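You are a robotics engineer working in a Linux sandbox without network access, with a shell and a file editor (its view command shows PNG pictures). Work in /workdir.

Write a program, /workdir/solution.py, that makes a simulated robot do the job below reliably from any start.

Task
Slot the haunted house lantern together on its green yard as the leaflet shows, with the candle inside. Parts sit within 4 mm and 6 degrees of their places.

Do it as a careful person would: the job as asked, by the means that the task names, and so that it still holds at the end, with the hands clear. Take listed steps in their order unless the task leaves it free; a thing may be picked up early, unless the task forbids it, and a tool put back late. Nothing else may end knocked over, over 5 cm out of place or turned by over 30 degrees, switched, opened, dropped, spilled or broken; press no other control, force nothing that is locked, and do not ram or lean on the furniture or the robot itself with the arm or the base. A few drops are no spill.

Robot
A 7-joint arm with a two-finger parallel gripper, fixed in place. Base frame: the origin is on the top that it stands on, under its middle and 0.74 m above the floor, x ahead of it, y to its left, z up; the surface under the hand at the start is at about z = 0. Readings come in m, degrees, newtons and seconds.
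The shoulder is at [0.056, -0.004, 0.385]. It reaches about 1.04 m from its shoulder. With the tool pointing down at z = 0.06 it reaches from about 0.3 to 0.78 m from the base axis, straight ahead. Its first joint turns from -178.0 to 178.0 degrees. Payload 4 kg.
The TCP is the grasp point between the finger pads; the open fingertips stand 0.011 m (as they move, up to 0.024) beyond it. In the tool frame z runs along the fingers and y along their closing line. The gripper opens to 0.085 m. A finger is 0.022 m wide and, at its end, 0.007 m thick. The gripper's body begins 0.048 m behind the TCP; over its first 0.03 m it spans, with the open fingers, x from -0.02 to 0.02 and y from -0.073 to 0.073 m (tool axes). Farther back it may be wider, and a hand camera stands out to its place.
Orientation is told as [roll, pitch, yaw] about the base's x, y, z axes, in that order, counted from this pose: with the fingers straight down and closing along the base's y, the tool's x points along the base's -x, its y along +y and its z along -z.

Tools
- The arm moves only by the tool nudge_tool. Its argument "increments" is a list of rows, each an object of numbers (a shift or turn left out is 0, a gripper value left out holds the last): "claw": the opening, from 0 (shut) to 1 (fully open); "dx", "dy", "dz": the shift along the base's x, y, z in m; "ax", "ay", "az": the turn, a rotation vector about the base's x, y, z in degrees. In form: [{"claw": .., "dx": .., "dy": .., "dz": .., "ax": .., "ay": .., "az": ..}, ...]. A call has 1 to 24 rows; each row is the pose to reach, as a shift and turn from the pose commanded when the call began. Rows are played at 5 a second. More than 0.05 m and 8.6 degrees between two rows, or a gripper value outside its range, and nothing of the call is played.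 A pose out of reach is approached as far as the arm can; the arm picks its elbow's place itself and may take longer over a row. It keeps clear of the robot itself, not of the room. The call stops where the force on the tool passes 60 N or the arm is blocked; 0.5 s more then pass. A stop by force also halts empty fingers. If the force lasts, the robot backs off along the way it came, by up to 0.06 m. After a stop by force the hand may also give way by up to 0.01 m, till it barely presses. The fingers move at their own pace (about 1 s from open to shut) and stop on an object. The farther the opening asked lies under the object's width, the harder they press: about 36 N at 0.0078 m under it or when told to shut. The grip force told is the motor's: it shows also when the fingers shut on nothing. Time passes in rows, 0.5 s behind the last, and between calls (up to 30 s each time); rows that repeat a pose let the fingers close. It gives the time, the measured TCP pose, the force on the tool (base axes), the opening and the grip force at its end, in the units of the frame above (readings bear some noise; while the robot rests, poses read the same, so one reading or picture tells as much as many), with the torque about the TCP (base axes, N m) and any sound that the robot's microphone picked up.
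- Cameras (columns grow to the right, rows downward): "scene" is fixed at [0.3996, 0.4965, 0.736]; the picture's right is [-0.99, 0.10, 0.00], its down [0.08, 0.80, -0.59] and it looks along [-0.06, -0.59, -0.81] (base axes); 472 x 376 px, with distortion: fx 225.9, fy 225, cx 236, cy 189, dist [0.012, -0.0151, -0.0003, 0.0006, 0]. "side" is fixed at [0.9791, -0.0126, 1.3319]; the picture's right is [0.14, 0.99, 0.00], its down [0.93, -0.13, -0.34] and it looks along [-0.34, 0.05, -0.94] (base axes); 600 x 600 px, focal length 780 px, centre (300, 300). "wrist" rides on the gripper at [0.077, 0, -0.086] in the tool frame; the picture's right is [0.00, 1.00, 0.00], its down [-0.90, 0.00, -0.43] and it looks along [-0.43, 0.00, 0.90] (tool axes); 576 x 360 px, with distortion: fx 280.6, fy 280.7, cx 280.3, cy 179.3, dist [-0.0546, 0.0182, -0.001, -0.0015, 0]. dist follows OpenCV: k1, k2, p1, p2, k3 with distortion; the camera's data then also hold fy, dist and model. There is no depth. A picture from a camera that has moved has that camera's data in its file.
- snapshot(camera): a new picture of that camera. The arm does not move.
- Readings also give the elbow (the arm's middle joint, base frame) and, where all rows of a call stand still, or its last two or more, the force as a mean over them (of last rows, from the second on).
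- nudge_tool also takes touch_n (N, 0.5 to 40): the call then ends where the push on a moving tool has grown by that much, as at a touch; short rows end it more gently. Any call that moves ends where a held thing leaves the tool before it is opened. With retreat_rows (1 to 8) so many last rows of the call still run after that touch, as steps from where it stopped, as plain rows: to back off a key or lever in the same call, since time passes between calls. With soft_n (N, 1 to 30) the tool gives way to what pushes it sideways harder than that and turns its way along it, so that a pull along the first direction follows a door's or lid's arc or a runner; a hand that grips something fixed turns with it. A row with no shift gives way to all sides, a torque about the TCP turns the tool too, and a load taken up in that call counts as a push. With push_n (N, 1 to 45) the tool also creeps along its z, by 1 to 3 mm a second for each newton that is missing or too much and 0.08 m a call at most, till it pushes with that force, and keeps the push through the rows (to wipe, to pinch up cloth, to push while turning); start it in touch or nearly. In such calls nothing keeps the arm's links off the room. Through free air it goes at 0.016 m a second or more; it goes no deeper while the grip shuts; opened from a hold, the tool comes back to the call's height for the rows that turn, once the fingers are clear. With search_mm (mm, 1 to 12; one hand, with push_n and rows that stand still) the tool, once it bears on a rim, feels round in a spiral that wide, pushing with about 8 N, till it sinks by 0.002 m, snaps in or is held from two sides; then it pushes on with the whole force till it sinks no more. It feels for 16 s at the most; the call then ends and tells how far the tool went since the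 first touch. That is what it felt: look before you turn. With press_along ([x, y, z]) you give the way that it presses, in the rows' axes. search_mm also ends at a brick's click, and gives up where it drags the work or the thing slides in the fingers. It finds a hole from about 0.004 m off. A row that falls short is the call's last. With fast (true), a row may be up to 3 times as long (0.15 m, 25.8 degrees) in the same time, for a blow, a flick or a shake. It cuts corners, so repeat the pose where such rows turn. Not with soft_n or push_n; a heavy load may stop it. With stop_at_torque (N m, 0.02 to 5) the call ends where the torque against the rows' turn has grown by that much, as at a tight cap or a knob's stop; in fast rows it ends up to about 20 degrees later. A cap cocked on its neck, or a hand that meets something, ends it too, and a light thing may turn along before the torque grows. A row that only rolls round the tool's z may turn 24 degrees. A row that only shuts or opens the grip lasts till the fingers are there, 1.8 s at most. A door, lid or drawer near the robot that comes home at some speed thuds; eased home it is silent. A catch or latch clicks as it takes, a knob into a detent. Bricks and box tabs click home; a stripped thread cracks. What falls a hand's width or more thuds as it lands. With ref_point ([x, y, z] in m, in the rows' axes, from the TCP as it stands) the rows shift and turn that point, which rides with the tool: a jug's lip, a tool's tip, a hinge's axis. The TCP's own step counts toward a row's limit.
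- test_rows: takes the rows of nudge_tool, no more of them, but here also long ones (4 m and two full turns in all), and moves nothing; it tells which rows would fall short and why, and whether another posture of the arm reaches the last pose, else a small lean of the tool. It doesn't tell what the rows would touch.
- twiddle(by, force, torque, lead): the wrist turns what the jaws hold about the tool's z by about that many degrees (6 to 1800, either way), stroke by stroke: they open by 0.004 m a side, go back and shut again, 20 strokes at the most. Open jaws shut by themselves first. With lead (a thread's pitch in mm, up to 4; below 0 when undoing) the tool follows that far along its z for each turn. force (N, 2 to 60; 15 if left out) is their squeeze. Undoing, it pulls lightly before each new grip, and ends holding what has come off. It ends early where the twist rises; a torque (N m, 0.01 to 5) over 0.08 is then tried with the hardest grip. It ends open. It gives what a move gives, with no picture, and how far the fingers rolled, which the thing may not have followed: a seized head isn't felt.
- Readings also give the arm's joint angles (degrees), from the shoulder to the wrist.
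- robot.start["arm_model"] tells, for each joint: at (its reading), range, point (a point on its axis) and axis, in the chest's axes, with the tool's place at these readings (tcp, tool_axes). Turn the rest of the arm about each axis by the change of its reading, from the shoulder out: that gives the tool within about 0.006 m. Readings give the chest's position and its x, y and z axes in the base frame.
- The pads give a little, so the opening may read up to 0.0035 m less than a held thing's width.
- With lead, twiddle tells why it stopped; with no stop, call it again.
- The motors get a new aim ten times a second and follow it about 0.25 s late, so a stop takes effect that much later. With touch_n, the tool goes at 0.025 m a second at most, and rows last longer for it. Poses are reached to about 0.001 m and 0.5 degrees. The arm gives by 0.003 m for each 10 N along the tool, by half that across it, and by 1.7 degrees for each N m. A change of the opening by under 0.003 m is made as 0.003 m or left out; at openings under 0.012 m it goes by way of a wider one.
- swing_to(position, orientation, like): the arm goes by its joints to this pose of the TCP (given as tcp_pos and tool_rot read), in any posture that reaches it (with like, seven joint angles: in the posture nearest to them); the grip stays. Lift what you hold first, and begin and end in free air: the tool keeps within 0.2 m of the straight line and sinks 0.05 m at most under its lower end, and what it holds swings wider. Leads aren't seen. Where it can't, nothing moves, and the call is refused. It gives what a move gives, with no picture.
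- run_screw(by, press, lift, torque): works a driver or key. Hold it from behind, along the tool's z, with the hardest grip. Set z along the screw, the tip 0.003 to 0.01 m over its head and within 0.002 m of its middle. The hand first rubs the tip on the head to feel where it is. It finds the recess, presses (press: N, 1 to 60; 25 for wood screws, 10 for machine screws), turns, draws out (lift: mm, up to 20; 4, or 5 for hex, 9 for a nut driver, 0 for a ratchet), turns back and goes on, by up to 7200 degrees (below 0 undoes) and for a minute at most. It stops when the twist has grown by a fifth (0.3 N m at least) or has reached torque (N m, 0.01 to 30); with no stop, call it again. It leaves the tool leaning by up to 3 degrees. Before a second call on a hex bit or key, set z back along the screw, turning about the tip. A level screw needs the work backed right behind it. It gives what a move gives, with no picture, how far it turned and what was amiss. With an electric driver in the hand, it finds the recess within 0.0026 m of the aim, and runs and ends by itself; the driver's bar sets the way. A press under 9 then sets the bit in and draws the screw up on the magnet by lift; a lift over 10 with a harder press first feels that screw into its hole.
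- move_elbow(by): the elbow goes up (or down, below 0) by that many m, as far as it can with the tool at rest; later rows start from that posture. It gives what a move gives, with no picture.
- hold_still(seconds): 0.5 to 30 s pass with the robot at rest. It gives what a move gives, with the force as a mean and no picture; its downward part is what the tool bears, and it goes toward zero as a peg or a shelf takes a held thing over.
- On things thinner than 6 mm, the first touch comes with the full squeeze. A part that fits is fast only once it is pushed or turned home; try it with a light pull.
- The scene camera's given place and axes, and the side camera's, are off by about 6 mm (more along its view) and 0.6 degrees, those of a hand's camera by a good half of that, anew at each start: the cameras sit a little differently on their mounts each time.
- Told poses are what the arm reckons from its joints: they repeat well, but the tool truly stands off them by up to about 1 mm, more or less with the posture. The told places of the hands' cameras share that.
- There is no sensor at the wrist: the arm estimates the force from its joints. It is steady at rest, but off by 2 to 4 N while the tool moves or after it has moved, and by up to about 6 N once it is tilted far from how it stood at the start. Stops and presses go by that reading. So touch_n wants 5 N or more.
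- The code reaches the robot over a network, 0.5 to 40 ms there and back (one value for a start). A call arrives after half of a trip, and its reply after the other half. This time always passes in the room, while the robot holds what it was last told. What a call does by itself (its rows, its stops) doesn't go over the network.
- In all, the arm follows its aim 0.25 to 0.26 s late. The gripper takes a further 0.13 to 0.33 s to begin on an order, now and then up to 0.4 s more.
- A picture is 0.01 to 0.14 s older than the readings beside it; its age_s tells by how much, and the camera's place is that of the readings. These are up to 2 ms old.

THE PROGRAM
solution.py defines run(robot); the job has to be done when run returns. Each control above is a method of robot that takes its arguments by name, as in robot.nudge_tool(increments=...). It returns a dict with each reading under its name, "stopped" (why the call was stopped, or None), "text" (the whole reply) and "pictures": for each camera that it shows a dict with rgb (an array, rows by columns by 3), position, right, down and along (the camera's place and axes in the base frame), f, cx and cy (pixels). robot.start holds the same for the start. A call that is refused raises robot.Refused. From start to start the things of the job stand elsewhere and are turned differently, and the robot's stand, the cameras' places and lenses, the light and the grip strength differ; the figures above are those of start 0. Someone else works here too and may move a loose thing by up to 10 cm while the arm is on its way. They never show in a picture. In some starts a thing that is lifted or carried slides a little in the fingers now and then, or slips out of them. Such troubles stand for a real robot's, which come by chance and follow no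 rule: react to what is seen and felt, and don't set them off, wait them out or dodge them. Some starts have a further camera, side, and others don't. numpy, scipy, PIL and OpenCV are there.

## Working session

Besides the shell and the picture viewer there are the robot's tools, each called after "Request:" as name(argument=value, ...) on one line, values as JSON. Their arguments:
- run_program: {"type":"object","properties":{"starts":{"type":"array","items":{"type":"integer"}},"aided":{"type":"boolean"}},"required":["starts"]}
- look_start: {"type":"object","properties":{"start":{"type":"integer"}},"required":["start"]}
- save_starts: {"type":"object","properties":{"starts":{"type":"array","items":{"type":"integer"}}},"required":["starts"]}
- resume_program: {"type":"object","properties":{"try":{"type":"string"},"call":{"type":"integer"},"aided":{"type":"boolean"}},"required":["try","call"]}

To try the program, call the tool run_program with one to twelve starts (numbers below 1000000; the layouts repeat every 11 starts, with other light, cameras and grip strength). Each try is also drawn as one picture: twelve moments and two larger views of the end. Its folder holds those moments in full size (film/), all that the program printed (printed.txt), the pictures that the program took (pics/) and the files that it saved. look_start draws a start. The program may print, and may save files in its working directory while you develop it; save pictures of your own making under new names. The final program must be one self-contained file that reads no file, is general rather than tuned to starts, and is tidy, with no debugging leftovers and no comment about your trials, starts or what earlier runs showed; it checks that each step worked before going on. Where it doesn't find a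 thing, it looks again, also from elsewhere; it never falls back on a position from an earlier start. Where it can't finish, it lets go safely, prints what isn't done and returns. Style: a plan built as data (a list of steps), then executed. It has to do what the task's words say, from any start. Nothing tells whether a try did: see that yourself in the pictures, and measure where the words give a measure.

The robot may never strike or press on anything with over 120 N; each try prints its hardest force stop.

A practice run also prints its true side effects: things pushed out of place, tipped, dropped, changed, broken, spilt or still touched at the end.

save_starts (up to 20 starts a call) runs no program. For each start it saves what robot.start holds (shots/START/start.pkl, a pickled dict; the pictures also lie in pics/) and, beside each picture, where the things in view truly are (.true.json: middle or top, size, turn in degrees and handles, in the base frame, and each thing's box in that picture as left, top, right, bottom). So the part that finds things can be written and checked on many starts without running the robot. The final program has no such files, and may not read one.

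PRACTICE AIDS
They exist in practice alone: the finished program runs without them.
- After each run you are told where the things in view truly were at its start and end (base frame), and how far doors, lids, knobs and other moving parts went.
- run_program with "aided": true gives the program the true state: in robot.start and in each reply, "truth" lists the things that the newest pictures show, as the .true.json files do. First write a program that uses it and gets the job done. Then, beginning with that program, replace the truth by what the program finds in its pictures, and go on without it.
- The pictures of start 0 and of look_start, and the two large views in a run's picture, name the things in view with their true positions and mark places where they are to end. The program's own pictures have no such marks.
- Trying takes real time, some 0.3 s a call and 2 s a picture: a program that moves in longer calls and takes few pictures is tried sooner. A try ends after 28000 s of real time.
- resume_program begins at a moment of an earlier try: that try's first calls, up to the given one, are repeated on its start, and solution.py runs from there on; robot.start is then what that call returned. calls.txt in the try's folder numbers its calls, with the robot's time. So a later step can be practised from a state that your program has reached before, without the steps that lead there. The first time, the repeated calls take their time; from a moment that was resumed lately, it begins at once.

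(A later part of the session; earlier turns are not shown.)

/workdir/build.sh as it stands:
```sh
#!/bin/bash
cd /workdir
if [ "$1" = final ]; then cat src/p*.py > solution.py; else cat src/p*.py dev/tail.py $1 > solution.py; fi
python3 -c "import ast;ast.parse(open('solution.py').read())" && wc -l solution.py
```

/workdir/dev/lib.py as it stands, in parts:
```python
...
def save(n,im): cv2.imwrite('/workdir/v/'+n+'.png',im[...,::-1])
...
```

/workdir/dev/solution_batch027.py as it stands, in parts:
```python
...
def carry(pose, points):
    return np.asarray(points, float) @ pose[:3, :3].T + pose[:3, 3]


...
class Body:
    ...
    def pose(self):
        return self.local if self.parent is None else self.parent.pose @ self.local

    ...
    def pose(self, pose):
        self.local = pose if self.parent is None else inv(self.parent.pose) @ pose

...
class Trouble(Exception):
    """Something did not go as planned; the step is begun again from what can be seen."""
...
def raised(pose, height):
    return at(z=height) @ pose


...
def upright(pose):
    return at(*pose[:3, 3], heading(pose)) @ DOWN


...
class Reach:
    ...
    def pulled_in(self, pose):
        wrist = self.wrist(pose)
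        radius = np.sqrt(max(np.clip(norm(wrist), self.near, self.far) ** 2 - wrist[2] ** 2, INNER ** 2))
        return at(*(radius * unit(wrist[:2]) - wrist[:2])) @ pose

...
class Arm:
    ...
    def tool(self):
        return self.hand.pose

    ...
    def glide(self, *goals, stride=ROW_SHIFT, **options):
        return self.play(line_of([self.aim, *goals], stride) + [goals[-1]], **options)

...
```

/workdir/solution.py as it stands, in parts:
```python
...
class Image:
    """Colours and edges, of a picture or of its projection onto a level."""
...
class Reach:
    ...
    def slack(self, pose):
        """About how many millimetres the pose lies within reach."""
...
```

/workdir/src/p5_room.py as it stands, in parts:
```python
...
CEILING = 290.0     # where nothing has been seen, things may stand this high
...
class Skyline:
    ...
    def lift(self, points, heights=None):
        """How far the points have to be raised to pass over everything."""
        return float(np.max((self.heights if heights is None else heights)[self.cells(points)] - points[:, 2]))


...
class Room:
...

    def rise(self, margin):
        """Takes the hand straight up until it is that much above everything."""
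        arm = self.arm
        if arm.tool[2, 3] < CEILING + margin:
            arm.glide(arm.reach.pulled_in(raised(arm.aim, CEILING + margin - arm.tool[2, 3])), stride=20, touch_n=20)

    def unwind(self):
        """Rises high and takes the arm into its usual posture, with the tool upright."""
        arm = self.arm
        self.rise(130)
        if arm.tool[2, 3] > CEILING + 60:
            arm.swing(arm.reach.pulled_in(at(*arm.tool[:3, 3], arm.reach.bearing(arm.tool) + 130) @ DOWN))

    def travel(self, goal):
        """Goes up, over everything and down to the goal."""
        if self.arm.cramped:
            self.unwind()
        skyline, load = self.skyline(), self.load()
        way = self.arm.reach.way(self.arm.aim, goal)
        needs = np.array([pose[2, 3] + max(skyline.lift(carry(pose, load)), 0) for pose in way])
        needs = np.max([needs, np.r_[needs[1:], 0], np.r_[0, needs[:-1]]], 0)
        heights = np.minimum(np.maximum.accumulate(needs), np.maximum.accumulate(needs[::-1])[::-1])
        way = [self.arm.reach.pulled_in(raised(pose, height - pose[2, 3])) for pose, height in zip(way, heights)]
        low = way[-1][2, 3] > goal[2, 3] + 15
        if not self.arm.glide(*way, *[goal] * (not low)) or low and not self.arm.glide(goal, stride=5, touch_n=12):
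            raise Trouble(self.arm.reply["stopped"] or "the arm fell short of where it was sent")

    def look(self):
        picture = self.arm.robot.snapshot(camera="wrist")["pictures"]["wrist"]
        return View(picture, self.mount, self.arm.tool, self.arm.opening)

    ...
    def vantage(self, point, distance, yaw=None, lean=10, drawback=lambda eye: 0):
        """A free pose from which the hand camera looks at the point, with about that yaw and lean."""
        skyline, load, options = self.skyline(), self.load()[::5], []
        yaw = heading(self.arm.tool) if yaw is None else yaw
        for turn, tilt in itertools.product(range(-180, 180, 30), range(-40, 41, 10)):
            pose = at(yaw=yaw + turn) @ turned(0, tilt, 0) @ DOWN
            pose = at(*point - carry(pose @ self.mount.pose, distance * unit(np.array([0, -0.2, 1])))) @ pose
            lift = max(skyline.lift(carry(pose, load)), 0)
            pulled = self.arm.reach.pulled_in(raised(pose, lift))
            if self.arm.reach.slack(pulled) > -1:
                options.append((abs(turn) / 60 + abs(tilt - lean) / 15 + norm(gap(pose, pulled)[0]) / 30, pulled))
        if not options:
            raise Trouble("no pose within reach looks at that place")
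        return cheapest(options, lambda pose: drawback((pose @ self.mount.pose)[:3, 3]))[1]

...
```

```bash
cd /workdir; python3 - <<'E'
p='src/p5_room.py'; s=open(p).read()
old=s[s.index('    def rise(self, margin):'):s.index('    def unwind(self):')]
new='''    def rise(self, margin):
        """Takes the hand up until it is that much above everything; a slant that the arm cannot keep is given up."""
        arm = self.arm
        if arm.tool[2, 3] < CEILING + margin:
            top = raised(arm.aim, CEILING + margin - arm.tool[2, 3])
            if not arm.glide(arm.reach.pulled_in(top), stride=20, touch_n=20) and not arm.reply["stopped"]:
                arm.glide(arm.reach.pulled_in(upright(top)), stride=20, touch_n=20)

'''
s=s.replace(old,new)
old=s[s.index('    def travel(self, goal):'):s.index('    def look(self):')]
new='''    def pass_over(self, goal):
        """Goes up, over everything and down to the goal; tells whether it got there."""
        skyline, load = self.skyline(), self.load()
        way = self.arm.reach.way(self.arm.aim, goal)
        needs = np.array([pose[2, 3] + max(skyline.lift(carry(pose, load)), 0) for pose in way])
        needs = np.max([needs, np.r_[needs[1:], 0], np.r_[0, needs[:-1]]], 0)
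        heights = np.minimum(np.maximum.accumulate(needs), np.maximum.accumulate(needs[::-1])[::-1])
        way = [self.arm.reach.pulled_in(raised(pose, height - pose[2, 3])) for pose, height in zip(way, heights)]
        if way[-1][2, 3] > goal[2, 3] + 15:
            return self.arm.glide(*way) and self.arm.glide(goal, stride=5, touch_n=12)
        return self.arm.glide(*way, goal)

    def travel(self, goal):
        """Goes to the goal; an arm that is cramped, or that falls short on the way, is unwound first."""
        for unwind in (self.arm.cramped, True):
            if unwind:
                self.unwind()
            if self.pass_over(goal):
                return
            if self.arm.reply["stopped"]:
                raise Trouble(self.arm.reply["stopped"])
        raise Trouble("the arm fell short of where it was sent")

'''
s=s.replace(old,new)
open(p,'w').write(s)
E
./build.sh; grep -n "fell short\|out of reach" runs/0[12]*/log.txt | cut -c1-200 | awk -F: '{print $1}' | sort | uniq -c | tail -30
```

```text
1841 solution.py
      3 runs/014_start14/log.txt
      3 runs/014_start15/log.txt
      3 runs/014_start16/log.txt
     32 runs/014_start17/log.txt
      3 runs/014_start18/log.txt
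      8 runs/015_start13/log.txt
     10 runs/016_start13/log.txt
      1 runs/017_start1003/log.txt
      1 runs/017_start1005/log.txt
      3 runs/017_start1006/log.txt
      4 runs/017_start13/log.txt
      1 runs/017_start15/log.txt
      3 runs/017_start18/log.txt
      4 runs/018_start1003/log.txt
      3 runs/018_start1005/log.txt
      3 runs/018_start1007/log.txt
      3 runs/018_start1008/log.txt
      2 runs/018_start1009/log.txt
      1 runs/018_start15/log.txt
      4 runs/022_start1007/log.txt
      3 runs/022_start1009/log.txt
      3 runs/022_start15/log.txt
      3 runs/022_start260447/log.txt
      1 runs/024_start27/log.txt
      3 runs/025_start1003/log.txt
      3 runs/025_start18/log.txt
      4 runs/025_start23/log.txt
      3 runs/025_start260447/log.txt
      3 runs/026_start20/log.txt
      8 runs/028_start52010/log.txt
```

Request:
run_program(starts=[52010])

```text
start 52010: the program ran to its end; ended at 657 s after 274 calls; force stops 0; side effects: none; picture: runs/029_start52010/film.png
truly, at the start (base frame, m): lantern yard middle [0.41, 0.33, 0.011], turned 90.0 degrees; round-window wall middle [0.334, 0.12, 0.055], turned 89.0 degrees; narrow wall middle [0.331, 0.005, 0.055], turned 89.0 degrees; narrow wall middle [0.383, 0.664, 0.055], turned 83.0 degrees; door wall middle [0.398, 0.118, 0.055], turned 89.0 degrees; rooftop bat middle [0.462, 0.117, 0.035], turned 89.0 degrees; bare tree middle [0.318, 0.672, 0.069], turned 83.0 degrees; gravestone middle [0.448, 0.657, 0.036], turned 83.0 degrees; gravestone middle [0.459, 0.002, 0.036], turned 89.0 degrees; picket fence middle [0.395, 0.003, 0.034], turned 89.0 degrees; picket fence middle [0.526, 0.115, 0.034], turned 89.0 degrees; battery candle middle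 [0.474, 0.538, 0.05], turned 83.0 degrees; tower roof middle [0.341, 0.558, 0.06], turned 83.0 degrees; lantern parts board middle [0.429, 0.063, 0.01], turned 89.0 degrees
truly, at the end (base frame, m): lantern yard middle [0.41, 0.33, 0.011], turned 90.0 degrees; round-window wall middle [0.339, 0.33, 0.057], turned 90.0 degrees; narrow wall middle [0.375, 0.285, 0.057], turned 180.0 degrees; narrow wall middle [0.375, 0.375, 0.057], turned 180.0 degrees; door wall middle [0.411, 0.33, 0.057], turned 90.0 degrees; rooftop bat middle [0.376, 0.33, 0.194], turned 90.0 degrees; bare tree middle [0.37, 0.422, 0.071], turned -90.0 degrees; gravestone middle [0.425, 0.242, 0.038], turned 90.0 degrees; gravestone middle [0.36, 0.236, 0.038], turned 90.0 degrees; picket fence middle [0.488, 0.4, 0.036], turned 90.0 degrees; picket fence middle [0.488, 0.26, 0.036], turned 90.0 degrees; battery candle middle [0.376, 0.331, 0.036], turned 90.0 degrees; tower roof middle [0.376, 0.33, 0.139], turned 91.0 degrees; lantern parts board middle [0.429, 0.063, 0.01], turned 89.0 degrees; lantern leaflet middle [0.083, 0.383, 0.133], turned 104.0 degrees
[273] The lantern is built.
```

```bash
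cd /workdir; tail -32 runs/029_start52010/log.txt | cut -c1-260; echo; grep -h "out of reach" runs/02[2-9]*/log.txt | cut -c1-330 | head -40
```

```text
recognise yard True [410.  329.4  22.4  90.2] back=0.69  cpu=0.7
measure fence True [ 70.77 -78.47   0.91   0.24  -0.55  -0.5 ] back=0.71 
find fence [488.24 400.38  23.23   0.62  -0.23  89.66]  cpu=1.4
sits fence True
  [259] nudge 13  t=604 p=[413.1 372.9 296. ] r=[0.2, -10.3, -89.5] F=[-0.3, -1.0, 0.0] w=20.0 q=[ 41  40 -18  72  18  78  30]  
  [260] snapshot wrist
recognise yard True [410.9 329.7  22.3  90.1] back=0.65  cpu=0.8
  [261] nudge 20  t=610 p=[410.3 318.5 296. ] r=[-0.1, -10.2, 157.9] F=[-1.3, -1.1, 1.4] w=20.0 q=[ 39  31   4  86 -11  69 -53]  
  [262] nudge 13  t=613 p=[408.4 285.8 296.6] r=[-0.2, -10.1, 90.5] F=[-0.4, -0.8, 0.4] w=20.0 q=[  47   22   19  102  -20   53 -108]  
  [263] snapshot wrist
recognise yard True [410.2 329.4  22.3  90. ] back=0.62  cpu=0.9
  [264] nudge 20  t=620 p=[389.4 378.9 268.1] r=[0.0, -28.8, -157.0] F=[-0.2, -1.5, 2.1] w=20.0 q=[ 40  54  -8  54  -4  99 -23]  
  [265] nudge 15  t=624 p=[378.5 435.3 178.7] r=[-0.2, -40.1, -89.2] F=[0.6, -1.6, -0.7] w=20.0 q=[ 66  74  12  31   9 110  32]  
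  [266] snapshot wrist
recognise yard True [410.8 330.   22.4  90.3] back=0.70  cpu=0.7
measure narrow wall True [44.18 34.61 -0.56 -0.59  0.05 90.21] back=0.64 
find narrow wall [ 375.97  373.95   21.8     0.63    0.53 -179.48]  cpu=1.6
sits narrow wall True
  [267] nudge 20  t=627 p=[378.4 424.6 236.6] r=[0.4, -38.5, -100.8] F=[-3.0, -0.6, 1.2] w=20.0 q=[ 62  71  11  28   5 118  25]  out of reach, approached as far as the arm can: row 5 (row 5: joint 6 at its end (1 is at the shoulder); short by 0.014 m and 6.0 d
  [268] nudge 11 {'touch_n': 20} t=628 p=[375.4 420.6 260.1] r=[0.6, -38.0, -100.9] F=[-0.8, 0.7, 0.3] w=20.0 q=[ 65  68  23  30  -3 118  29]  out of reach, approached as far as the arm can: row 2 (row 2: joint 6 at its end (1 is at the shoulder); short by 0.0
  [269] nudge 9 {'touch_n': 20} t=636 p=[378.7 423.5 419.2] r=[0.1, 0.0, -100.5] F=[-1.0, -1.5, -0.5] w=20.0 q=[62 31 18 63 -9 87 33]  
  [270] swing 0  t=640 p=[378.6 423.7 419.2] r=[-0.1, -0.2, -176.8] F=[-0.5, -3.2, -0.3] w=20.0 q=[ 53  31   0  62   0  87 -50]  
  [271] nudge 18  t=645 p=[373.9 242.9 252.4] r=[-0.2, -29.9, 90.7] F=[-0.1, -2.0, 0.9] w=20.0 q=[ 21  20   6 125 -54  40 -60]  
  [272] nudge 17 {'touch_n': 12} t=649 p=[373.5 242.8 174.9] r=[0.0, -29.9, 90.7] F=[-0.1, -2.5, 0.2] w=20.0 q=[ 15  32   0 129 -71  30 -38]  
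  [273] snapshot wrist
recognise yard True [409.8 330.4  22.4  90. ] back=0.67  cpu=0.6
measure narrow wall True [-44.42  34.76  -0.52   0.1    0.6   89.79] back=0.59 
find narrow wall [375.   285.97  21.86  -0.48   0.72 179.75]  cpu=1.5
sits narrow wall True
review []
PRINT The lantern is built.
  [274] nudge 10 {'touch_n': 20} t=657 p=[373.6 242.8 340.3] r=[-0.1, -29.8, 90.8] F=[0.7, -1.9, -1.4] w=20.0 q=[ 24  10  10 117 -40  52 -79]  

  [157] nudge 19 {'touch_n': 20} t=509 p=[561.4 -18.9 401.4] r=[-0.1, 45.3, 51.5] F=[-0.7, 1.8, -0.8] w=64.5 q=[  28   59   53   39   -2  118 -114]  out of reach, approached as far as the arm can: row 18 (row 18: joint 6 at its end (1 is at the shoulder); short by 0.019 m and 1.0 degrees)
  [328] nudge 7 {'touch_n': 7.0} t=776 p=[ 281.3 -206.8   81.4] r=[0.0, 0.2, 38.5] F=[-0.6, -1.1, -3.0] w=6.1 q=[-89  90 -88 132  91  89 175]  out of reach, approached as far as the arm can: row 2 (row 2: joint 7 at its end (1 is at the shoulder); short by 0.002 m and 4.0 degrees)
  [301] nudge 14 {'touch_n': 20} t=735 p=[565.5 123.6 371.4] r=[-0.2, 29.6, 45.1] F=[0.2, -3.0, -2.2] w=20.0 q=[  25   54   16   35    3  118 -146]  out of reach, approached as far as the arm can: row 11 (row 11: joint 6 at its end (1 is at the shoulder); short by 0.009 m and 0.0 degrees)
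  [186] nudge 14 {'touch_n': 20} t=438 p=[358.9 432.5 374.4] r=[0.0, 29.5, 90.2] F=[-1.0, -0.8, -0.4] w=20.0 q=[  70   55   26   34   -2  118 -140]  out of reach, approached as far as the arm can: row 11 (row 11: joint 6 at its end (1 is at the shoulder); short by 0.006 m and 1.0 degrees)
  [274] nudge 20  t=654 p=[376.7 422.2 236.8] r=[0.1, -38.5, -102.1] F=[-1.2, 0.7, 0.2] w=20.0 q=[ 63  70  15  29   1 117  25]  out of reach, approached as far as the arm can: row 5 (row 5: joint 6 at its end (1 is at the shoulder); short by 0.013 m and 5.0 degrees)
  [275] nudge 7 {'touch_n': 20} t=655 p=[375.9 420.1 249.6] r=[0.3, -37.9, -102.2] F=[-1.6, 0.0, -0.1] w=20.0 q=[ 64  69  22  30  -4 117  27]  out of reach, approached as far as the arm can: row 1 (row 1: joint 6 at its end (1 is at the shoulder); short by 0.004 m and 1.0 degrees)
  [267] nudge 20  t=627 p=[378.4 424.6 236.6] r=[0.4, -38.5, -100.8] F=[-3.0, -0.6, 1.2] w=20.0 q=[ 62  71  11  28   5 118  25]  out of reach, approached as far as the arm can: row 5 (row 5: joint 6 at its end (1 is at the shoulder); short by 0.014 m and 6.0 degrees)
  [268] nudge 11 {'touch_n': 20} t=628 p=[375.4 420.6 260.1] r=[0.6, -38.0, -100.9] F=[-0.8, 0.7, 0.3] w=20.0 q=[ 65  68  23  30  -3 118  29]  out of reach, approached as far as the arm can: row 2 (row 2: joint 6 at its end (1 is at the shoulder); short by 0.014 m and 0.0 degrees)
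```

```bash
cd /workdir; python3 - <<'E'
p='src/p5_room.py'; s=open(p).read()
old='''            if self.arm.reach.slack(pulled) > -1:
'''
new='''            risen = self.arm.reach.pulled_in(raised(pulled, max(CEILING - pulled[2, 3], 0)))
            if min(self.arm.reach.slack(stop) for stop in (pulled, risen)) > -1:
'''
assert old in s
s=s.replace(old,new)
old='''"""A free pose from which the hand camera looks at the point, with about that yaw and lean."""'''
new='''"""A pose that is free to rise from, with the camera on the point and with about that yaw and lean."""'''
assert old in s
s=s.replace(old,new)
open(p,'w').write(s)
E
./build.sh final; awk 'length>120' solution.py; md5sum solution.py; python3 -m pyflakes solution.py 2>&1 | head; grep -n "open(\|pickle\|truth\|start [0-9]" solution.py
```

```text
1710 solution.py
c88979ab6f612e74009c3f9dd46949c3  solution.py
python3.13: No module named pyflakes
```

Request:
run_program(starts=[63001,63002,63003,63004,63005,63006,63007,63008,63009,63010,63011])

```text
start 63001: the program ran to its end; ended at 578 s after 257 calls; force stops 0; side effects: none; picture: runs/030_start63001/film.png
truly, at the start (base frame, m): lantern yard middle [0.362, 0.313, 0.011], turned 86.0 degrees; round-window wall middle [0.296, 0.1, 0.055], turned 91.0 degrees; narrow wall middle [0.299, -0.015, 0.055], turned 91.0 degrees; narrow wall middle [0.383, 0.666, 0.055], turned 91.0 degrees; door wall middle [0.36, 0.101, 0.055], turned 91.0 degrees; rooftop bat middle [0.424, 0.102, 0.035], turned 91.0 degrees; bare tree middle [0.317, 0.665, 0.069], turned 91.0 degrees; gravestone middle [0.448, 0.666, 0.036], turned 91.0 degrees; gravestone middle [0.427, -0.013, 0.036], turned 91.0 degrees; picket fence middle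 [0.363, -0.014, 0.034], turned 91.0 degrees; picket fence middle [0.488, 0.104, 0.034], turned 91.0 degrees; battery candle middle [0.49, 0.552, 0.05], turned 91.0 degrees; tower roof middle [0.355, 0.555, 0.06], turned 91.0 degrees; lantern parts board middle [0.394, 0.047, 0.01], turned 91.0 degrees
truly, at the end (base frame, m): lantern yard middle [0.362, 0.313, 0.011], turned 86.0 degrees; round-window wall middle [0.291, 0.318, 0.057], turned 86.0 degrees; narrow wall middle [0.324, 0.271, 0.057], turned 176.0 degrees; narrow wall middle [0.33, 0.361, 0.057], turned 176.0 degrees; door wall middle [0.363, 0.313, 0.057], turned 86.0 degrees; rooftop bat middle [0.327, 0.316, 0.194], turned 86.0 degrees; bare tree middle [0.328, 0.408, 0.071], turned -94.0 degrees; gravestone middle [0.371, 0.224, 0.038], turned 86.0 degrees; gravestone middle [0.306, 0.223, 0.038], turned 86.0 degrees; picket fence middle [0.444, 0.378, 0.036], turned 86.0 degrees; picket fence middle [0.435, 0.238, 0.036], turned 86.0 degrees; battery candle middle [0.327, 0.316, 0.036], turned 86.0 degrees; tower roof middle [0.327, 0.316, 0.139], turned 87.0 degrees; lantern leaflet middle [0.09, 0.364, 0.133], turned 96.0 degrees; lantern fittings board middle [0.415, 0.606, 0.01], turned 91.0 degrees; lantern parts board middle [0.394, 0.047, 0.01], turned 91.0 degrees
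The lantern is built.

start 63002: the program ran to its end; ended at 591 s after 260 calls; force stops 0; side effects: none; picture: runs/030_start63002/film.png
truly, at the start (base frame, m): lantern yard middle [0.523, 0.014, 0.011], turned 45.0 degrees; round-window wall middle [0.315, -0.085, 0.055], turned 43.0 degrees; narrow wall middle [0.231, -0.163, 0.055], turned 43.0 degrees; narrow wall middle [0.733, 0.268, 0.055], turned 50.0 degrees; door wall middle [0.359, -0.132, 0.055], turned 43.0 degrees; rooftop bat middle [0.402, -0.179, 0.035], turned 43.0 degrees; bare tree middle [0.683, 0.31, 0.069], turned 50.0 degrees; gravestone middle [0.784, 0.227, 0.036], turned 50.0 degrees; gravestone middle [0.318, -0.257, 0.036], turned 43.0 degrees; picket fence middle [0.274, -0.21, 0.034], turned 43.0 degrees; picket fence middle [0.446, -0.226, 0.034], turned 43.0 degrees; battery candle middle [0.741, 0.113, 0.05], turned 50.0 degrees; tower roof middle [0.64, 0.203, 0.06], turned 50.0 degrees; lantern parts board middle [0.341, -0.193, 0.01], turned 43.0 degrees
truly, at the end (base frame, m): lantern yard middle [0.524, 0.015, 0.011], turned 45.0 degrees; round-window wall middle [0.474, 0.065, 0.057], turned 45.0 degrees; narrow wall middle [0.467, 0.007, 0.057], turned 135.0 degrees; narrow wall middle [0.531, 0.071, 0.057], turned 135.0 degrees; door wall middle [0.524, 0.014, 0.057], turned 45.0 degrees; rooftop bat middle [0.5, 0.04, 0.194], turned 45.0 degrees; bare tree middle [0.561, 0.108, 0.071], turned -135.0 degrees; gravestone middle [0.472, -0.058, 0.038], turned 45.0 degrees; gravestone middle [0.422, -0.016, 0.038], turned 45.0 degrees; picket fence middle [0.629, 0.009, 0.036], turned 45.0 degrees; picket fence middle [0.529, -0.09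, 0.036], turned 45.0 degrees; battery candle middle [0.5, 0.039, 0.036], turned 44.0 degrees; tower roof middle [0.5, 0.04, 0.139], turned 45.0 degrees; lantern parts board middle [0.341, -0.193, 0.01], turned 43.0 degrees; lantern leaflet middle [0.277, 0.22, 0.133], turned 39.0 degrees
The lantern is built.

start 63003: the program ran to its end; ended at 579 s after 259 calls; force stops 0; side effects: none; picture: runs/030_start63003/film.png
truly, at the start (base frame, m): lantern yard middle [0.526, 0.034, 0.011], turned 51.0 degrees; round-window wall middle [0.302, -0.056, 0.055], turned 46.0 degrees; narrow wall middle [0.222, -0.139, 0.055], turned 46.0 degrees; narrow wall middle [0.745, 0.279, 0.055], turned 45.0 degrees; door wall middle [0.348, -0.1, 0.055], turned 46.0 degrees; rooftop bat middle [0.394, -0.144, 0.035], turned 46.0 degrees; bare tree middle [0.698, 0.326, 0.069], turned 45.0 degrees; gravestone middle [0.79, 0.233, 0.036], turned 45.0 degrees; gravestone middle [0.315, -0.227, 0.036], turned 46.0 degrees; picket fence middle [0.268, -0.183, 0.034], turned 46.0 degrees; picket fence middle [0.44, -0.188, 0.034], turned 46.0 degrees; battery candle middle [0.737, 0.124, 0.05], turned 45.0 degrees; tower roof middle [0.646, 0.223, 0.06], turned 45.0 degrees; lantern leaflet middle [0.278, 0.234, 0.133], turned 43.0 degrees
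truly, at the end (base frame, m): lantern yard middle [0.526, 0.034, 0.011], turned 51.0 degrees; round-window wall middle [0.471, 0.078, 0.057], turned 51.0 degrees; narrow wall middle [0.471, 0.02, 0.057], turned -39.0 degrees; narrow wall middle [0.527, 0.09, 0.057], turned 141.0 degrees; door wall middle [0.527, 0.033, 0.057], turned 51.0 degrees; rooftop bat middle [0.499, 0.055, 0.194], turned 52.0 degrees; bare tree middle [0.552, 0.13, 0.071], turned -129.0 degrees; gravestone middle [0.483, -0.045, 0.038], turned 51.0 degrees; gravestone middle [0.429, -0.009, 0.038], turned 52.0 degrees; picket fence middle [0.631, 0.04, 0.036], turned 52.0 degrees; picket fence middle [0.544, -0.07, 0.036], turned 51.0 degrees; battery candle middle [0.499, 0.056, 0.036], turned 51.0 degrees; tower roof middle [0.499, 0.055, 0.139], turned 52.0 degrees; lantern parts board middle [0.334, -0.162, 0.01], turned 46.0 degrees; lantern leaflet middle [0.278, 0.234, 0.133], turned 43.0 degrees
The lantern is built.

start 63004: the simulator could not run this start; take another

start 63005: the program ran to its end; ended at 597 s after 262 calls; force stops 0; side effects: none; picture: runs/030_start63005/film.png
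truly, at the start (base frame, m): lantern yard middle [0.513, 0.036, 0.011], turned 56.0 degrees; round-window wall middle [0.298, -0.075, 0.055], turned 41.0 degrees; narrow wall middle [0.211, -0.15, 0.055], turned 41.0 degrees; narrow wall middle [0.745, 0.279, 0.055], turned 45.0 degrees; door wall middle [0.34, -0.123, 0.055], turned 41.0 degrees; rooftop bat middle [0.382, -0.171, 0.035], turned 41.0 degrees; bare tree middle [0.698, 0.326, 0.069], turned 45.0 degrees; gravestone middle [0.79, 0.233, 0.036], turned 45.0 degrees; gravestone middle [0.296, -0.247, 0.036], turned 41.0 degrees; picket fence middle [0.254, -0.198, 0.034], turned 41.0 degrees; picket fence middle [0.424, -0.219, 0.034], turned 41.0 degrees; battery candle middle [0.737, 0.124, 0.05], turned 45.0 degrees; tower roof middle [0.646, 0.223, 0.06], turned 45.0 degrees; lantern leaflet middle [0.322, 0.285, 0.133], turned 58.0 degrees
truly, at the end (base frame, m): lantern yard middle [0.513, 0.036, 0.011], turned 56.0 degrees; round-window wall middle [0.455, 0.075, 0.057], turned 56.0 degrees; narrow wall middle [0.459, 0.018, 0.057], turned -34.0 degrees; narrow wall middle [0.51, 0.093, 0.057], turned 146.0 degrees; door wall middle [0.514, 0.035, 0.057], turned 56.0 degrees; rooftop bat middle [0.485, 0.056, 0.194], turned 56.0 degrees; bare tree middle [0.532, 0.134, 0.071], turned -124.0 degrees; gravestone middle [0.477, -0.046, 0.038], turned 57.0 degrees; gravestone middle [0.42, -0.015, 0.038], turned 56.0 degrees; picket fence middle [0.617, 0.051, 0.036], turned 56.0 degrees; picket fence middle [0.54, -0.066, 0.036], turned 56.0 degrees; battery candle middle [0.485, 0.055, 0.036], turned 56.0 degrees; tower roof middle [0.485, 0.056, 0.139], turned 57.0 degrees; lantern parts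 board middle [0.321, -0.183, 0.01], turned 41.0 degrees; lantern leaflet middle [0.322, 0.285, 0.133], turned 58.0 degrees
The lantern is built.

start 63006: the program ran to its end; ended at 726 s after 317 calls; force stops 0; side effects: none; picture: runs/030_start63006/film.png
truly, at the start (base frame, m): lantern yard middle [0.527, 0.037, 0.011], turned 44.0 degrees; round-window wall middle [0.302, -0.079, 0.055], turned 48.0 degrees; narrow wall middle [0.226, -0.165, 0.055], turned 48.0 degrees; narrow wall middle [0.745, 0.279, 0.055], turned 45.0 degrees; door wall middle [0.35, -0.122, 0.055], turned 48.0 degrees; rooftop bat middle [0.398, -0.164, 0.035], turned 48.0 degrees; bare tree middle [0.698, 0.326, 0.069], turned 45.0 degrees; gravestone middle [0.791, 0.233, 0.036], turned 45.0 degrees; gravestone middle [0.321, -0.25, 0.036], turned 48.0 degrees; picket fence middle [0.274, -0.208, 0.034], turned 48.0 degrees; picket fence middle [0.446, -0.207, 0.034], turned 48.0 degrees; battery candle middle [0.738, 0.124, 0.05], turned 45.0 degrees; tower roof middle [0.646, 0.223, 0.06], turned 45.0 degrees; lantern leaflet middle [0.285, 0.23, 0.133], turned 54.0 degrees
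truly, at the end (base frame, m): lantern yard middle [0.527, 0.037, 0.011], turned 44.0 degrees; round-window wall middle [0.478, 0.088, 0.057], turned 44.0 degrees; narrow wall middle [0.471, 0.03, 0.057], turned 134.0 degrees; narrow wall middle [0.535, 0.093, 0.057], turned 134.0 degrees; door wall middle [0.528, 0.036, 0.057], turned 44.0 degrees; rooftop bat middle [0.503, 0.062, 0.194], turned 45.0 degrees; bare tree middle [0.565, 0.129, 0.071], turned -136.0 degrees; gravestone middle [0.475, -0.036, 0.038], turned 44.0 degrees; gravestone middle [0.425, 0.007, 0.038], turned 44.0 degrees; picket fence middle [0.632, 0.03, 0.036], turned 44.0 degrees; picket fence middle [0.532, -0.068, 0.036], turned 44.0 degrees; battery candle middle [0.503, 0.061, 0.036], turned 44.0 degrees; tower roof middle [0.503, 0.062, 0.139], turned 45.0 degrees; lantern fittings board middle [0.724, 0.216, 0.01], turned 45.0 degrees; lantern leaflet middle [0.285, 0.23, 0.133], turned 54.0 degrees
The door wall has slid in the fingers; standing it down.
The gravestone has slid in the fingers; standing it down.
The lantern is built.

start 63007: the program ran to its end; ended at 599 s after 265 calls; force stops 0; side effects: none; picture: runs/030_start63007/film.png
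truly, at the start (base frame, m): lantern yard middle [0.441, 0.019, 0.011], turned 44.0 degrees; round-window wall middle [0.261, -0.126, 0.055], turned 49.0 degrees; narrow wall middle [0.185, -0.212, 0.055], turned 49.0 degrees; narrow wall middle [0.716, 0.252, 0.055], turned 57.0 degrees; door wall middle [0.309, -0.168, 0.055], turned 49.0 degrees; rooftop bat middle [0.357, -0.21, 0.035], turned 49.0 degrees; bare tree middle [0.661, 0.288, 0.069], turned 57.0 degrees; gravestone middle [0.771, 0.217, 0.036], turned 57.0 degrees; gravestone middle [0.281, -0.297, 0.036], turned 49.0 degrees; picket fence middle [0.233, -0.254, 0.034], turned 49.0 degrees; picket fence middle [0.405, -0.252, 0.034], turned 49.0 degrees; battery candle middle [0.742, 0.098, 0.05], turned 57.0 degrees; tower roof middle [0.631, 0.176, 0.06], turned 57.0 degrees; lantern leaflet middle [0.283, 0.251, 0.133], turned 33.0 degrees; lantern fittings board middle [0.709, 0.185, 0.01], turned 57.0 degrees
truly, at the end (base frame, m): lantern yard middle [0.441, 0.019, 0.011], turned 44.0 degrees; round-window wall middle [0.391, 0.07, 0.057], turned 44.0 degrees; narrow wall middle [0.384, 0.013, 0.057], turned 134.0 degrees; narrow wall middle [0.449, 0.075, 0.057], turned 134.0 degrees; door wall middle [0.442, 0.018, 0.057], turned 44.0 degrees; rooftop bat middle [0.417, 0.044, 0.194], turned 44.0 degrees; bare tree middle [0.479, 0.111, 0.071], turned -136.0 degrees; gravestone middle [0.388, -0.053, 0.038], turned 44.0 degrees; gravestone middle [0.339, -0.01, 0.038], turned 44.0 degrees; picket fence middle [0.545, 0.011, 0.036], turned 44.0 degrees; picket fence middle [0.444, -0.086, 0.036], turned 44.0 degrees; battery candle middle [0.416, 0.044, 0.036], turned 42.0 degrees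; tower roof middle [0.417, 0.044, 0.139], turned 44.0 degrees; lantern leaflet middle [0.283, 0.251, 0.133], turned 33.0 degrees; lantern parts board middle [0.298, -0.23, 0.01], turned 49.0 degrees
The lantern is built.

start 63008: the program ran to its end; ended at 603 s after 267 calls; force stops 0; side effects: none; picture: runs/030_start63008/film.png
truly, at the start (base frame, m): lantern yard middle [0.488, 0.067, 0.011], turned 46.0 degrees; round-window wall middle [0.272, -0.036, 0.055], turned 44.0 degrees; narrow wall middle [0.19, -0.115, 0.055], turned 44.0 degrees; narrow wall middle [0.709, 0.315, 0.055], turned 45.0 degrees; door wall middle [0.317, -0.082, 0.055], turned 44.0 degrees; rooftop bat middle [0.361, -0.128, 0.035], turned 44.0 degrees; bare tree middle [0.663, 0.361, 0.069], turned 45.0 degrees; gravestone middle [0.755, 0.269, 0.036], turned 45.0 degrees; gravestone middle [0.278, -0.208, 0.036], turned 44.0 degrees; picket fence middle [0.234, -0.162, 0.034], turned 44.0 degrees; picket fence middle [0.405, -0.174, 0.034], turned 44.0 degrees; battery candle middle [0.702, 0.159, 0.05], turned 45.0 degrees; tower roof middle [0.61, 0.258, 0.06], turned 45.0 degrees; lantern parts board middle [0.3, -0.143, 0.01], turned 44.0 degrees
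truly, at the end (base frame, m): lantern yard middle [0.488, 0.067, 0.011], turned 46.0 degrees; round-window wall middle [0.437, 0.116, 0.057], turned 46.0 degrees; narrow wall middle [0.432, 0.059, 0.057], turned -44.0 degrees; narrow wall middle [0.495, 0.123, 0.057], turned 136.0 degrees; door wall middle [0.489, 0.066, 0.057], turned 46.0 degrees; rooftop bat middle [0.464, 0.091, 0.194], turned 46.0 degrees; bare tree middle [0.523, 0.161, 0.071], turned -134.0 degrees; gravestone middle [0.438, -0.007, 0.038], turned 46.0 degrees; gravestone middle [0.388, 0.034, 0.038], turned 47.0 degrees; picket fence middle [0.593, 0.063, 0.036], turned 46.0 degrees; picket fence middle [0.497, -0.038, 0.036], turned 46.0 degrees; battery candle middle [0.463, 0.091, 0.036], turned 44.0 degrees; tower roof middle [0.463, 0.091, 0.139], turned 47.0 degrees; lantern fittings board middle [0.689, 0.251, 0.01], turned 45.0 degrees; lantern leaflet middle [0.257, 0.297, 0.133], turned 56.0 degrees
The lantern is built.

start 63009: the program ran to its end; ended at 611 s after 264 calls; force stops 0; side effects: none; picture: runs/030_start63009/film.png
truly, at the start (base frame, m): lantern yard middle [0.523, 0.014, 0.011], turned 45.0 degrees; round-window wall middle [0.309, -0.076, 0.055], turned 48.0 degrees; narrow wall middle [0.232, -0.162, 0.055], turned 48.0 degrees; narrow wall middle [0.738, 0.269, 0.055], turned 39.0 degrees; door wall middle [0.356, -0.119, 0.055], turned 48.0 degrees; rooftop bat middle [0.404, -0.161, 0.035], turned 48.0 degrees; bare tree middle [0.696, 0.32, 0.069], turned 39.0 degrees; gravestone middle [0.779, 0.218, 0.036], turned 39.0 degrees; gravestone middle [0.327, -0.247, 0.036], turned 48.0 degrees; picket fence middle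 [0.28, -0.204, 0.034], turned 48.0 degrees; picket fence middle [0.452, -0.204, 0.034], turned 48.0 degrees; battery candle middle [0.716, 0.114, 0.05], turned 39.0 degrees; tower roof middle [0.634, 0.222, 0.06], turned 39.0 degrees; lantern fittings board middle [0.711, 0.207, 0.01], turned 39.0 degrees; lantern leaflet middle [0.289, 0.238, 0.133], turned 35.0 degrees
truly, at the end (base frame, m): lantern yard middle [0.523, 0.014, 0.011], turned 45.0 degrees; round-window wall middle [0.473, 0.064, 0.057], turned 45.0 degrees; narrow wall middle [0.467, 0.007, 0.057], turned 135.0 degrees; narrow wall middle [0.531, 0.071, 0.057], turned 135.0 degrees; door wall middle [0.524, 0.013, 0.057], turned 44.0 degrees; rooftop bat middle [0.499, 0.04, 0.194], turned 45.0 degrees; bare tree middle [0.56, 0.108, 0.071], turned -135.0 degrees; gravestone middle [0.472, -0.058, 0.038], turned 45.0 degrees; gravestone middle [0.422, -0.017, 0.038], turned 45.0 degrees; picket fence middle [0.628, 0.009, 0.036], turned 45.0 degrees; picket fence middle [0.529, -0.09, 0.036], turned 45.0 degrees; battery candle middle [0.499, 0.039, 0.036], turned 45.0 degrees; tower roof middle [0.499, 0.039, 0.139], turned 46.0 degrees; lantern parts board middle [0.344, -0.181, 0.01], turned 48.0 degrees; lantern leaflet middle [0.289, 0.238, 0.133], turned 35.0 degrees
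The lantern is built.

start 63010: the program ran to its end; ended at 631 s after 266 calls; force stops 0; side effects: none; picture: runs/030_start63010/film.png
truly, at the start (base frame, m): lantern yard middle [0.41, 0.33, 0.011], turned 90.0 degrees; round-window wall middle [0.334, 0.12, 0.055], turned 89.0 degrees; narrow wall middle [0.331, 0.005, 0.055], turned 89.0 degrees; narrow wall middle [0.383, 0.664, 0.055], turned 83.0 degrees; door wall middle [0.398, 0.118, 0.055], turned 89.0 degrees; rooftop bat middle [0.462, 0.117, 0.035], turned 89.0 degrees; bare tree middle [0.318, 0.672, 0.069], turned 83.0 degrees; gravestone middle [0.448, 0.657, 0.036], turned 83.0 degrees; gravestone middle [0.459, 0.002, 0.036], turned 89.0 degrees; picket fence middle [0.395, 0.003, 0.034], turned 89.0 degrees; picket fence middle [0.526, 0.115, 0.034], turned 89.0 degrees; battery candle middle [0.474, 0.538, 0.05], turned 83.0 degrees; tower roof middle [0.341, 0.558, 0.06], turned 83.0 degrees; lantern parts board middle [0.429, 0.063, 0.01], turned 89.0 degrees
truly, at the end (base frame, m): lantern yard middle [0.41, 0.33, 0.011], turned 90.0 degrees; round-window wall middle [0.339, 0.33, 0.057], turned 90.0 degrees; narrow wall middle [0.375, 0.285, 0.057], turned 180.0 degrees; narrow wall middle [0.375, 0.375, 0.057], turned -180.0 degrees; door wall middle [0.411, 0.33, 0.057], turned 90.0 degrees; rooftop bat middle [0.376, 0.33, 0.194], turned 90.0 degrees; bare tree middle [0.37, 0.422, 0.071], turned -90.0 degrees; gravestone middle [0.425, 0.242, 0.038], turned 90.0 degrees; gravestone middle [0.36, 0.236, 0.038], turned 90.0 degrees; picket fence middle [0.488, 0.4, 0.036], turned 90.0 degrees; picket fence middle [0.488, 0.26, 0.036], turned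 90.0 degrees; battery candle middle [0.376, 0.33, 0.036], turned 90.0 degrees; tower roof middle [0.376, 0.33, 0.139], turned 90.0 degrees; lantern parts board middle [0.429, 0.063, 0.01], turned 89.0 degrees; lantern leaflet middle [0.083, 0.383, 0.133], turned 104.0 degrees
The lantern is built.

start 63011: the program ran to its end; ended at 645 s after 283 calls; force stops 0; side effects: none; picture: runs/030_start63011/film.png
truly, at the start (base frame, m): lantern yard middle [0.476, -0.033, 0.011], turned 50.0 degrees; round-window wall middle [0.247, -0.106, 0.055], turned 44.0 degrees; narrow wall middle [0.165, -0.186, 0.055], turned 44.0 degrees; narrow wall middle [0.705, 0.237, 0.055], turned 48.0 degrees; door wall middle [0.292, -0.152, 0.055], turned 44.0 degrees; rooftop bat middle [0.337, -0.197, 0.035], turned 44.0 degrees; bare tree middle [0.656, 0.281, 0.069], turned 48.0 degrees; gravestone middle [0.754, 0.194, 0.036], turned 48.0 degrees; gravestone middle [0.254, -0.278, 0.036], turned 44.0 degrees; picket fence middle [0.21, -0.232, 0.034], turned 44.0 degrees; picket fence middle [0.381, -0.243, 0.034], turned 44.0 degrees; battery candle middle [0.707, 0.082, 0.05], turned 48.0 degrees; tower roof middle [0.609, 0.175, 0.06], turned 48.0 degrees; lantern parts board middle [0.276, -0.213, 0.01], turned 44.0 degrees
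truly, at the end (base frame, m): lantern yard middle [0.476, -0.033, 0.011], turned 50.0 degrees; round-window wall middle [0.422, 0.013, 0.057], turned 49.0 degrees; narrow wall middle [0.42, -0.045, 0.057], turned 139.0 degrees; narrow wall middle [0.479, 0.024, 0.057], turned 139.0 degrees; door wall middle [0.477, -0.033, 0.057], turned 50.0 degrees; rooftop bat middle [0.45, -0.01, 0.194], turned 49.0 degrees; bare tree middle [0.505, 0.063, 0.071], turned -130.0 degrees; gravestone middle [0.43, -0.11, 0.038], turned 50.0 degrees; gravestone middle [0.377, -0.072, 0.038], turned 50.0 degrees; picket fence middle [0.58, -0.03, 0.036], turned 50.0 degrees; picket fence middle [0.49, -0.136, 0.036], turned 50.0 degrees; battery candle middle [0.45, -0.01, 0.036], turned 49.0 degrees; tower roof middle [0.45, -0.01, 0.139], turned 50.0 degrees; lantern parts board middle [0.276, -0.213, 0.01], turned 44.0 degrees; lantern leaflet middle [0.276, 0.244, 0.133], turned 36.0 degrees
The bat has slid in the fingers; standing it down.
The lantern is built.
```

```bash
cd /workdir; cat dev/meas.py; cat > /tmp/b030.txt <<'E'
63001;362 313 11 86;291 318 57 86;324 271 57 176;330 361 57 176;363 313 57 86;327 316 194 86;328 408 71 -94;371 224 38 86;306 223 38 86;444 378 36 86;435 238 36 86;327 316 36 86;327 316 139 87
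63002;524 15 11 45;474 65 57 45;467 7 57 135;531 71 57 135;524 14 57 45;500 40 194 45;561 108 71 -135;472 -58 38 45;422 -16 38 45;629 9 36 45;529 -90 36 45;500 39 36 44;500 40 139 45
63003;526 34 11 51;471 78 57 51;471 20 57 -39;527 90 57 141;527 33 57 51;499 55 194 52;552 130 71 -129;483 -45 38 51;429 -9 38 52;631 40 36 52;544 -70 36 51;499 56 36 51;499 55 139 52
63005;513 36 11 56;455 75 57 56;459 18 57 -34;510 93 57 146;514 35 57 56;485 56 194 56;532 134 71 -124;477 -46 38 57;420 -15 38 56;617 51 36 56;540 -66 36 56;485 55 36 56;485 56 139 57
63006;527 37 11 44;478 88 57 44;471 30 57 134;535 93 57 134;528 36 57 44;503 62 194 45;565 129 71 -136;475 -36 38 44;425 7 38 44;632 30 36 44;532 -68 36 44;503 61 36 44;503 62 139 45
63007;441 19 11 44;391 70 57 44;384 13 57 134;449 75 57 134;442 18 57 44;417 44 194 44;479 111 71 -136;388 -53 38 44;339 -10 38 44;545 11 36 44;444 -86 36 44;416 44 36 42;417 44 139 44
63008;488 67 11 46;437 116 57 46;432 59 57 -44;495 123 57 136;489 66 57 46;464 91 194 46;523 161 71 -134;438 -7 38 46;388 34 38 47;593 63 36 46;497 -38 36 46;463 91 36 44;463 91 139 47
63009;523 14 11 45;473 64 57 45;467 7 57 135;531 71 57 135;524 13 57 44;499 40 194 45;560 108 71 -135;472 -58 38 45;422 -17 38 45;628 9 36 45;529 -90 36 45;499 39 36 45;499 39 139 46
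63010;410 330 11 90;339 330 57 90;375 285 57 180;375 375 57 -180;411 330 57 90;376 330 194 90;370 422 71 -90;425 242 38 90;360 236 38 90;488 400 36 90;488 260 36 90;376 330 36 90;376 330 139 90
63011;476 -33 11 50;422 13 57 49;420 -45 57 139;479 24 57 139;477 -33 57 50;450 -10 194 49;505 63 71 -130;430 -110 38 50;377 -72 38 50;580 -30 36 50;490 -136 36 50;450 -10 36 49;450 -10 139 50
E
python3 dev/meas.py < /tmp/b030.txt; md5sum solution.py runs/030_start63001/solution.py; cat dev/ends.py; ls runs/030_start63001/film
```

```text
import numpy as np,sys
# order: yard, round, narrow, narrow, door, bat, tree, grave, grave, fence, fence, candle, roof  (x y z yaw)
T={'round':[(0,71,57,0)],'narrow':[(-45,35,57,90),(45,35,57,90)],'door':[(0,-1,57,0)],'bat':[(0,35,194,0)],'tree':[(92,40,71,0)],
   'grave':[(-94,50,38,0),(-88,-15,38,0)],'fence':[(-70,-78,36,0),(70,-78,36,0)],'candle':[(0,35,36,0)],'roof':[(0,35,139,0)]}
N='round narrow narrow door bat tree grave grave fence fence candle roof'.split()
for l in sys.stdin:
    if not l.strip(): continue
    s,*r=l.split(';'); R=np.array([x.split() for x in r],float); y=R[0]; a=np.radians(y[3]); M=np.array([[np.cos(a),np.sin(a)],[-np.sin(a),np.cos(a)]]); out=[];used=set()
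    for n,p in zip(N,R[1:]):
        q=np.r_[M@(p[:2]-y[:2]),p[2]]; t=min(T[n],key=lambda t:np.linalg.norm(q-t[:3])); used.add((n,t))
        out.append((np.linalg.norm(q-t[:3]),0 if n=='candle' else abs((p[3]-y[3]-t[3]+90)%180-90),n))
    print(s,'places filled',len(used),'worst mm %.1f (%s)'%max((o[0],o[2]) for o in out),'worst deg',max(o[1] for o in out))
63001 places filled 12 worst mm 0.9 (fence) worst deg 1.0
63002 places filled 12 worst mm 1.1 (candle) worst deg 0.0
63003 places filled 12 worst mm 1.7 (grave) worst deg 1.0
63005 places filled 12 worst mm 1.5 (fence) worst deg 1.0
63006 places filled 12 worst mm 1.4 (grave) worst deg 1.0
63007 places filled 12 worst mm 0.9 (fence) worst deg 0.0
63008 places filled 12 worst mm 1.6 (fence) worst deg 1.0
63009 places filled 12 worst mm 1.5 (bat) worst deg 1.0
63010 places filled 12 worst mm 1.0 (roof) worst deg 0.0
63011 places filled 12 worst mm 1.1 (fence) worst deg 1.0
c88979ab6f612e74009c3f9dd46949c3  solution.py
c88979ab6f612e74009c3f9dd46949c3  runs/030_start63001/solution.py
import glob,json,sys,numpy as np
for d in sorted(glob.glob('/workdir/runs/'+sys.argv[1])):
    f=sorted(glob.glob(d+'/pics/*_wrist.json'))[-1]; j=json.load(open(f)); R=np.array([j['right'],j['down'],j['along']]).T
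    Rt=np.array([[0,1,0],[-.9,0,-.43],[-.43,0,.9]]).T; tool=R@np.linalg.inv(Rt); tcp=np.array(j['position'])-tool@[.077,0,-.086]
    print(d.split('start')[1],int(1000*tcp[2]),end='; ')
00_0s.png
01_27s.png
02_53s.png
03_82s.png
04_108s.png
05_141s.png
06_189s.png
07_239s.png
08_301s.png
09_380s.png
10_473s.png
11_578s.png
```

View /workdir/runs/030_start63010/film.png

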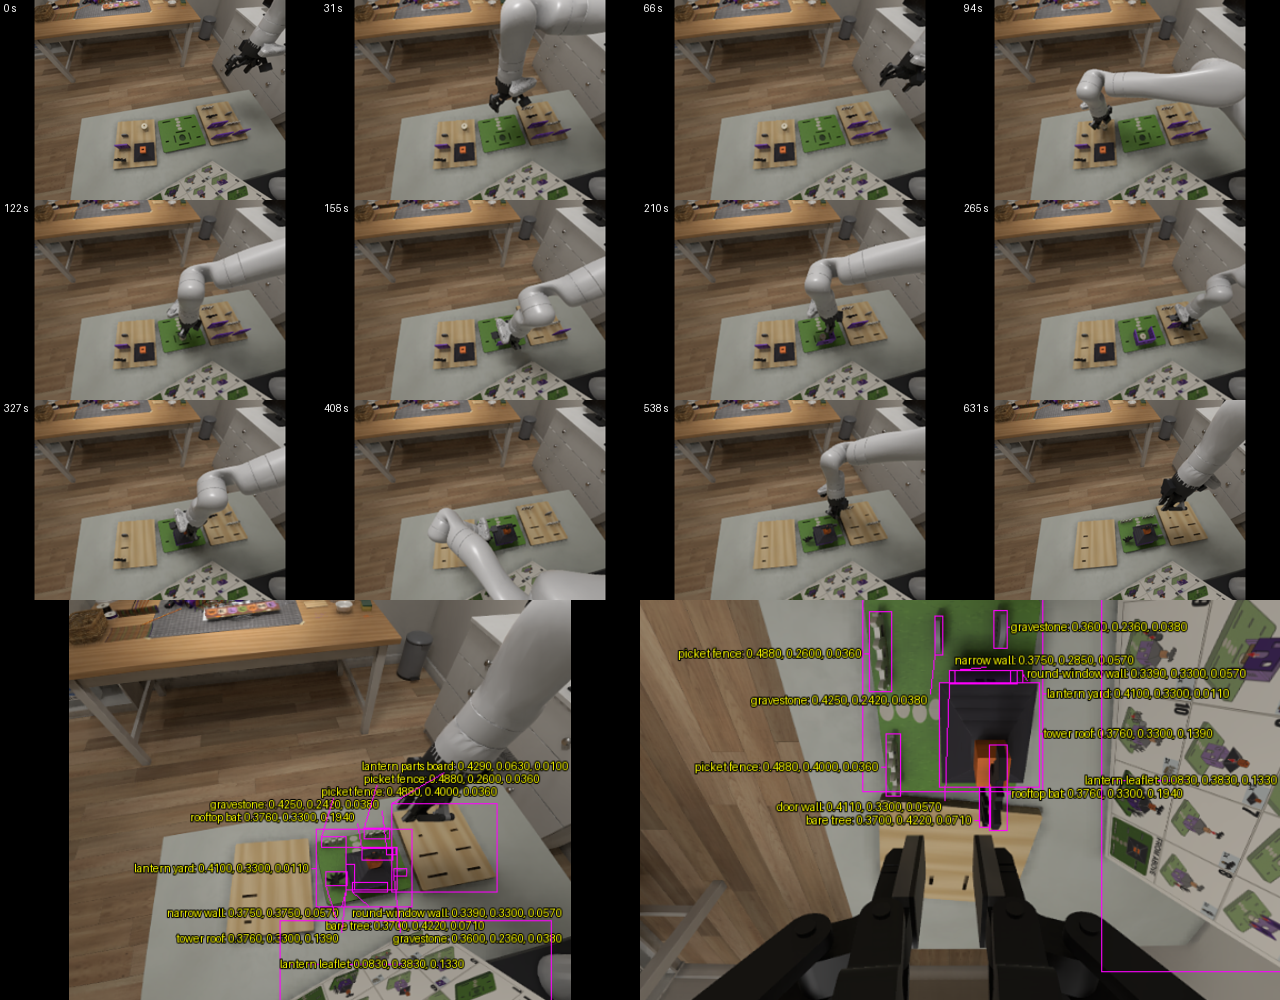

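```bash
cd /workdir; python3 - <<'E'
import glob
from PIL import Image, ImageDraw
ds=sorted(glob.glob('runs/030_start*')); ims=[]
for d in ds:
    f=sorted(glob.glob(d+'/film/11_*.png'))
    if not f: continue
    im=Image.open(f[0]).convert('RGB'); im.thumbnail((400,330)); ImageDraw.Draw(im).text((4,4),d[-5:],fill='yellow'); ims.append(im)
M=Image.new('RGB',(1600,990))
for i,im in enumerate(ims): M.paste(im,(i%4*400,i//4*330))
M.save('/tmp/ends030.png')
E
grep -n "^import\|^from" solution.py; grep -n -i "trial\|debug\|earlier run\|TODO" solution.py; head -16 solution.py; grep -n -A16 "^PLAN" solution.py; cp solution.py dev/solution_batch030.py
```

```text
6:import contextlib
7:import functools
8:import itertools
9:import operator
10:from collections import namedtuple
12:import cv2
13:import numpy as np
14:from scipy.spatial.transform import Rotation
"""Slots the haunted house lantern together on its yard, in the order of the leaflet.

All lengths are in millimetres and all angles in degrees; poses are 4 x 4 matrices.
Things are found by fitting the kit's shapes to the edges in the hand camera's pictures.
"""
import contextlib
import functools
import itertools
import operator
from collections import namedtuple

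import cv2
import numpy as np
from scipy.spatial.transform import Rotation


324:PLAN = [
325-    Step(2, "candle", "yard", 0, 35, 0, 0),
326-    Step(3, "round-window wall", "yard", 0, 71, 0, 0),
327-    Step(4, "narrow wall", "yard", -45, 35, 0, 90),
328-    Step(4, "narrow wall", "yard", 45, 35, 0, 90),
329-    Step(5, "door wall", "yard", 0, -1, 0, 0),
330-    Step(6, "roof", "yard", 0, 35, WALL_HEIGHT, 0),
331-    Step(7, "bat", "roof", 0, 0, CHIMNEY_TOP, 0),
332-    Step(8, "tree", "yard", 92, 40, 0, 0),
333-    Step(9, "gravestone", "yard", -94, 50, 0, 0),
334-    Step(9, "gravestone", "yard", -88, -15, 0, 0),
335-    Step(10, "fence", "yard", -70, -78, 0, 0),
336-    Step(10, "fence", "yard", 70, -78, 0, 0),
337-]
338-
339-
340-class Body:
```

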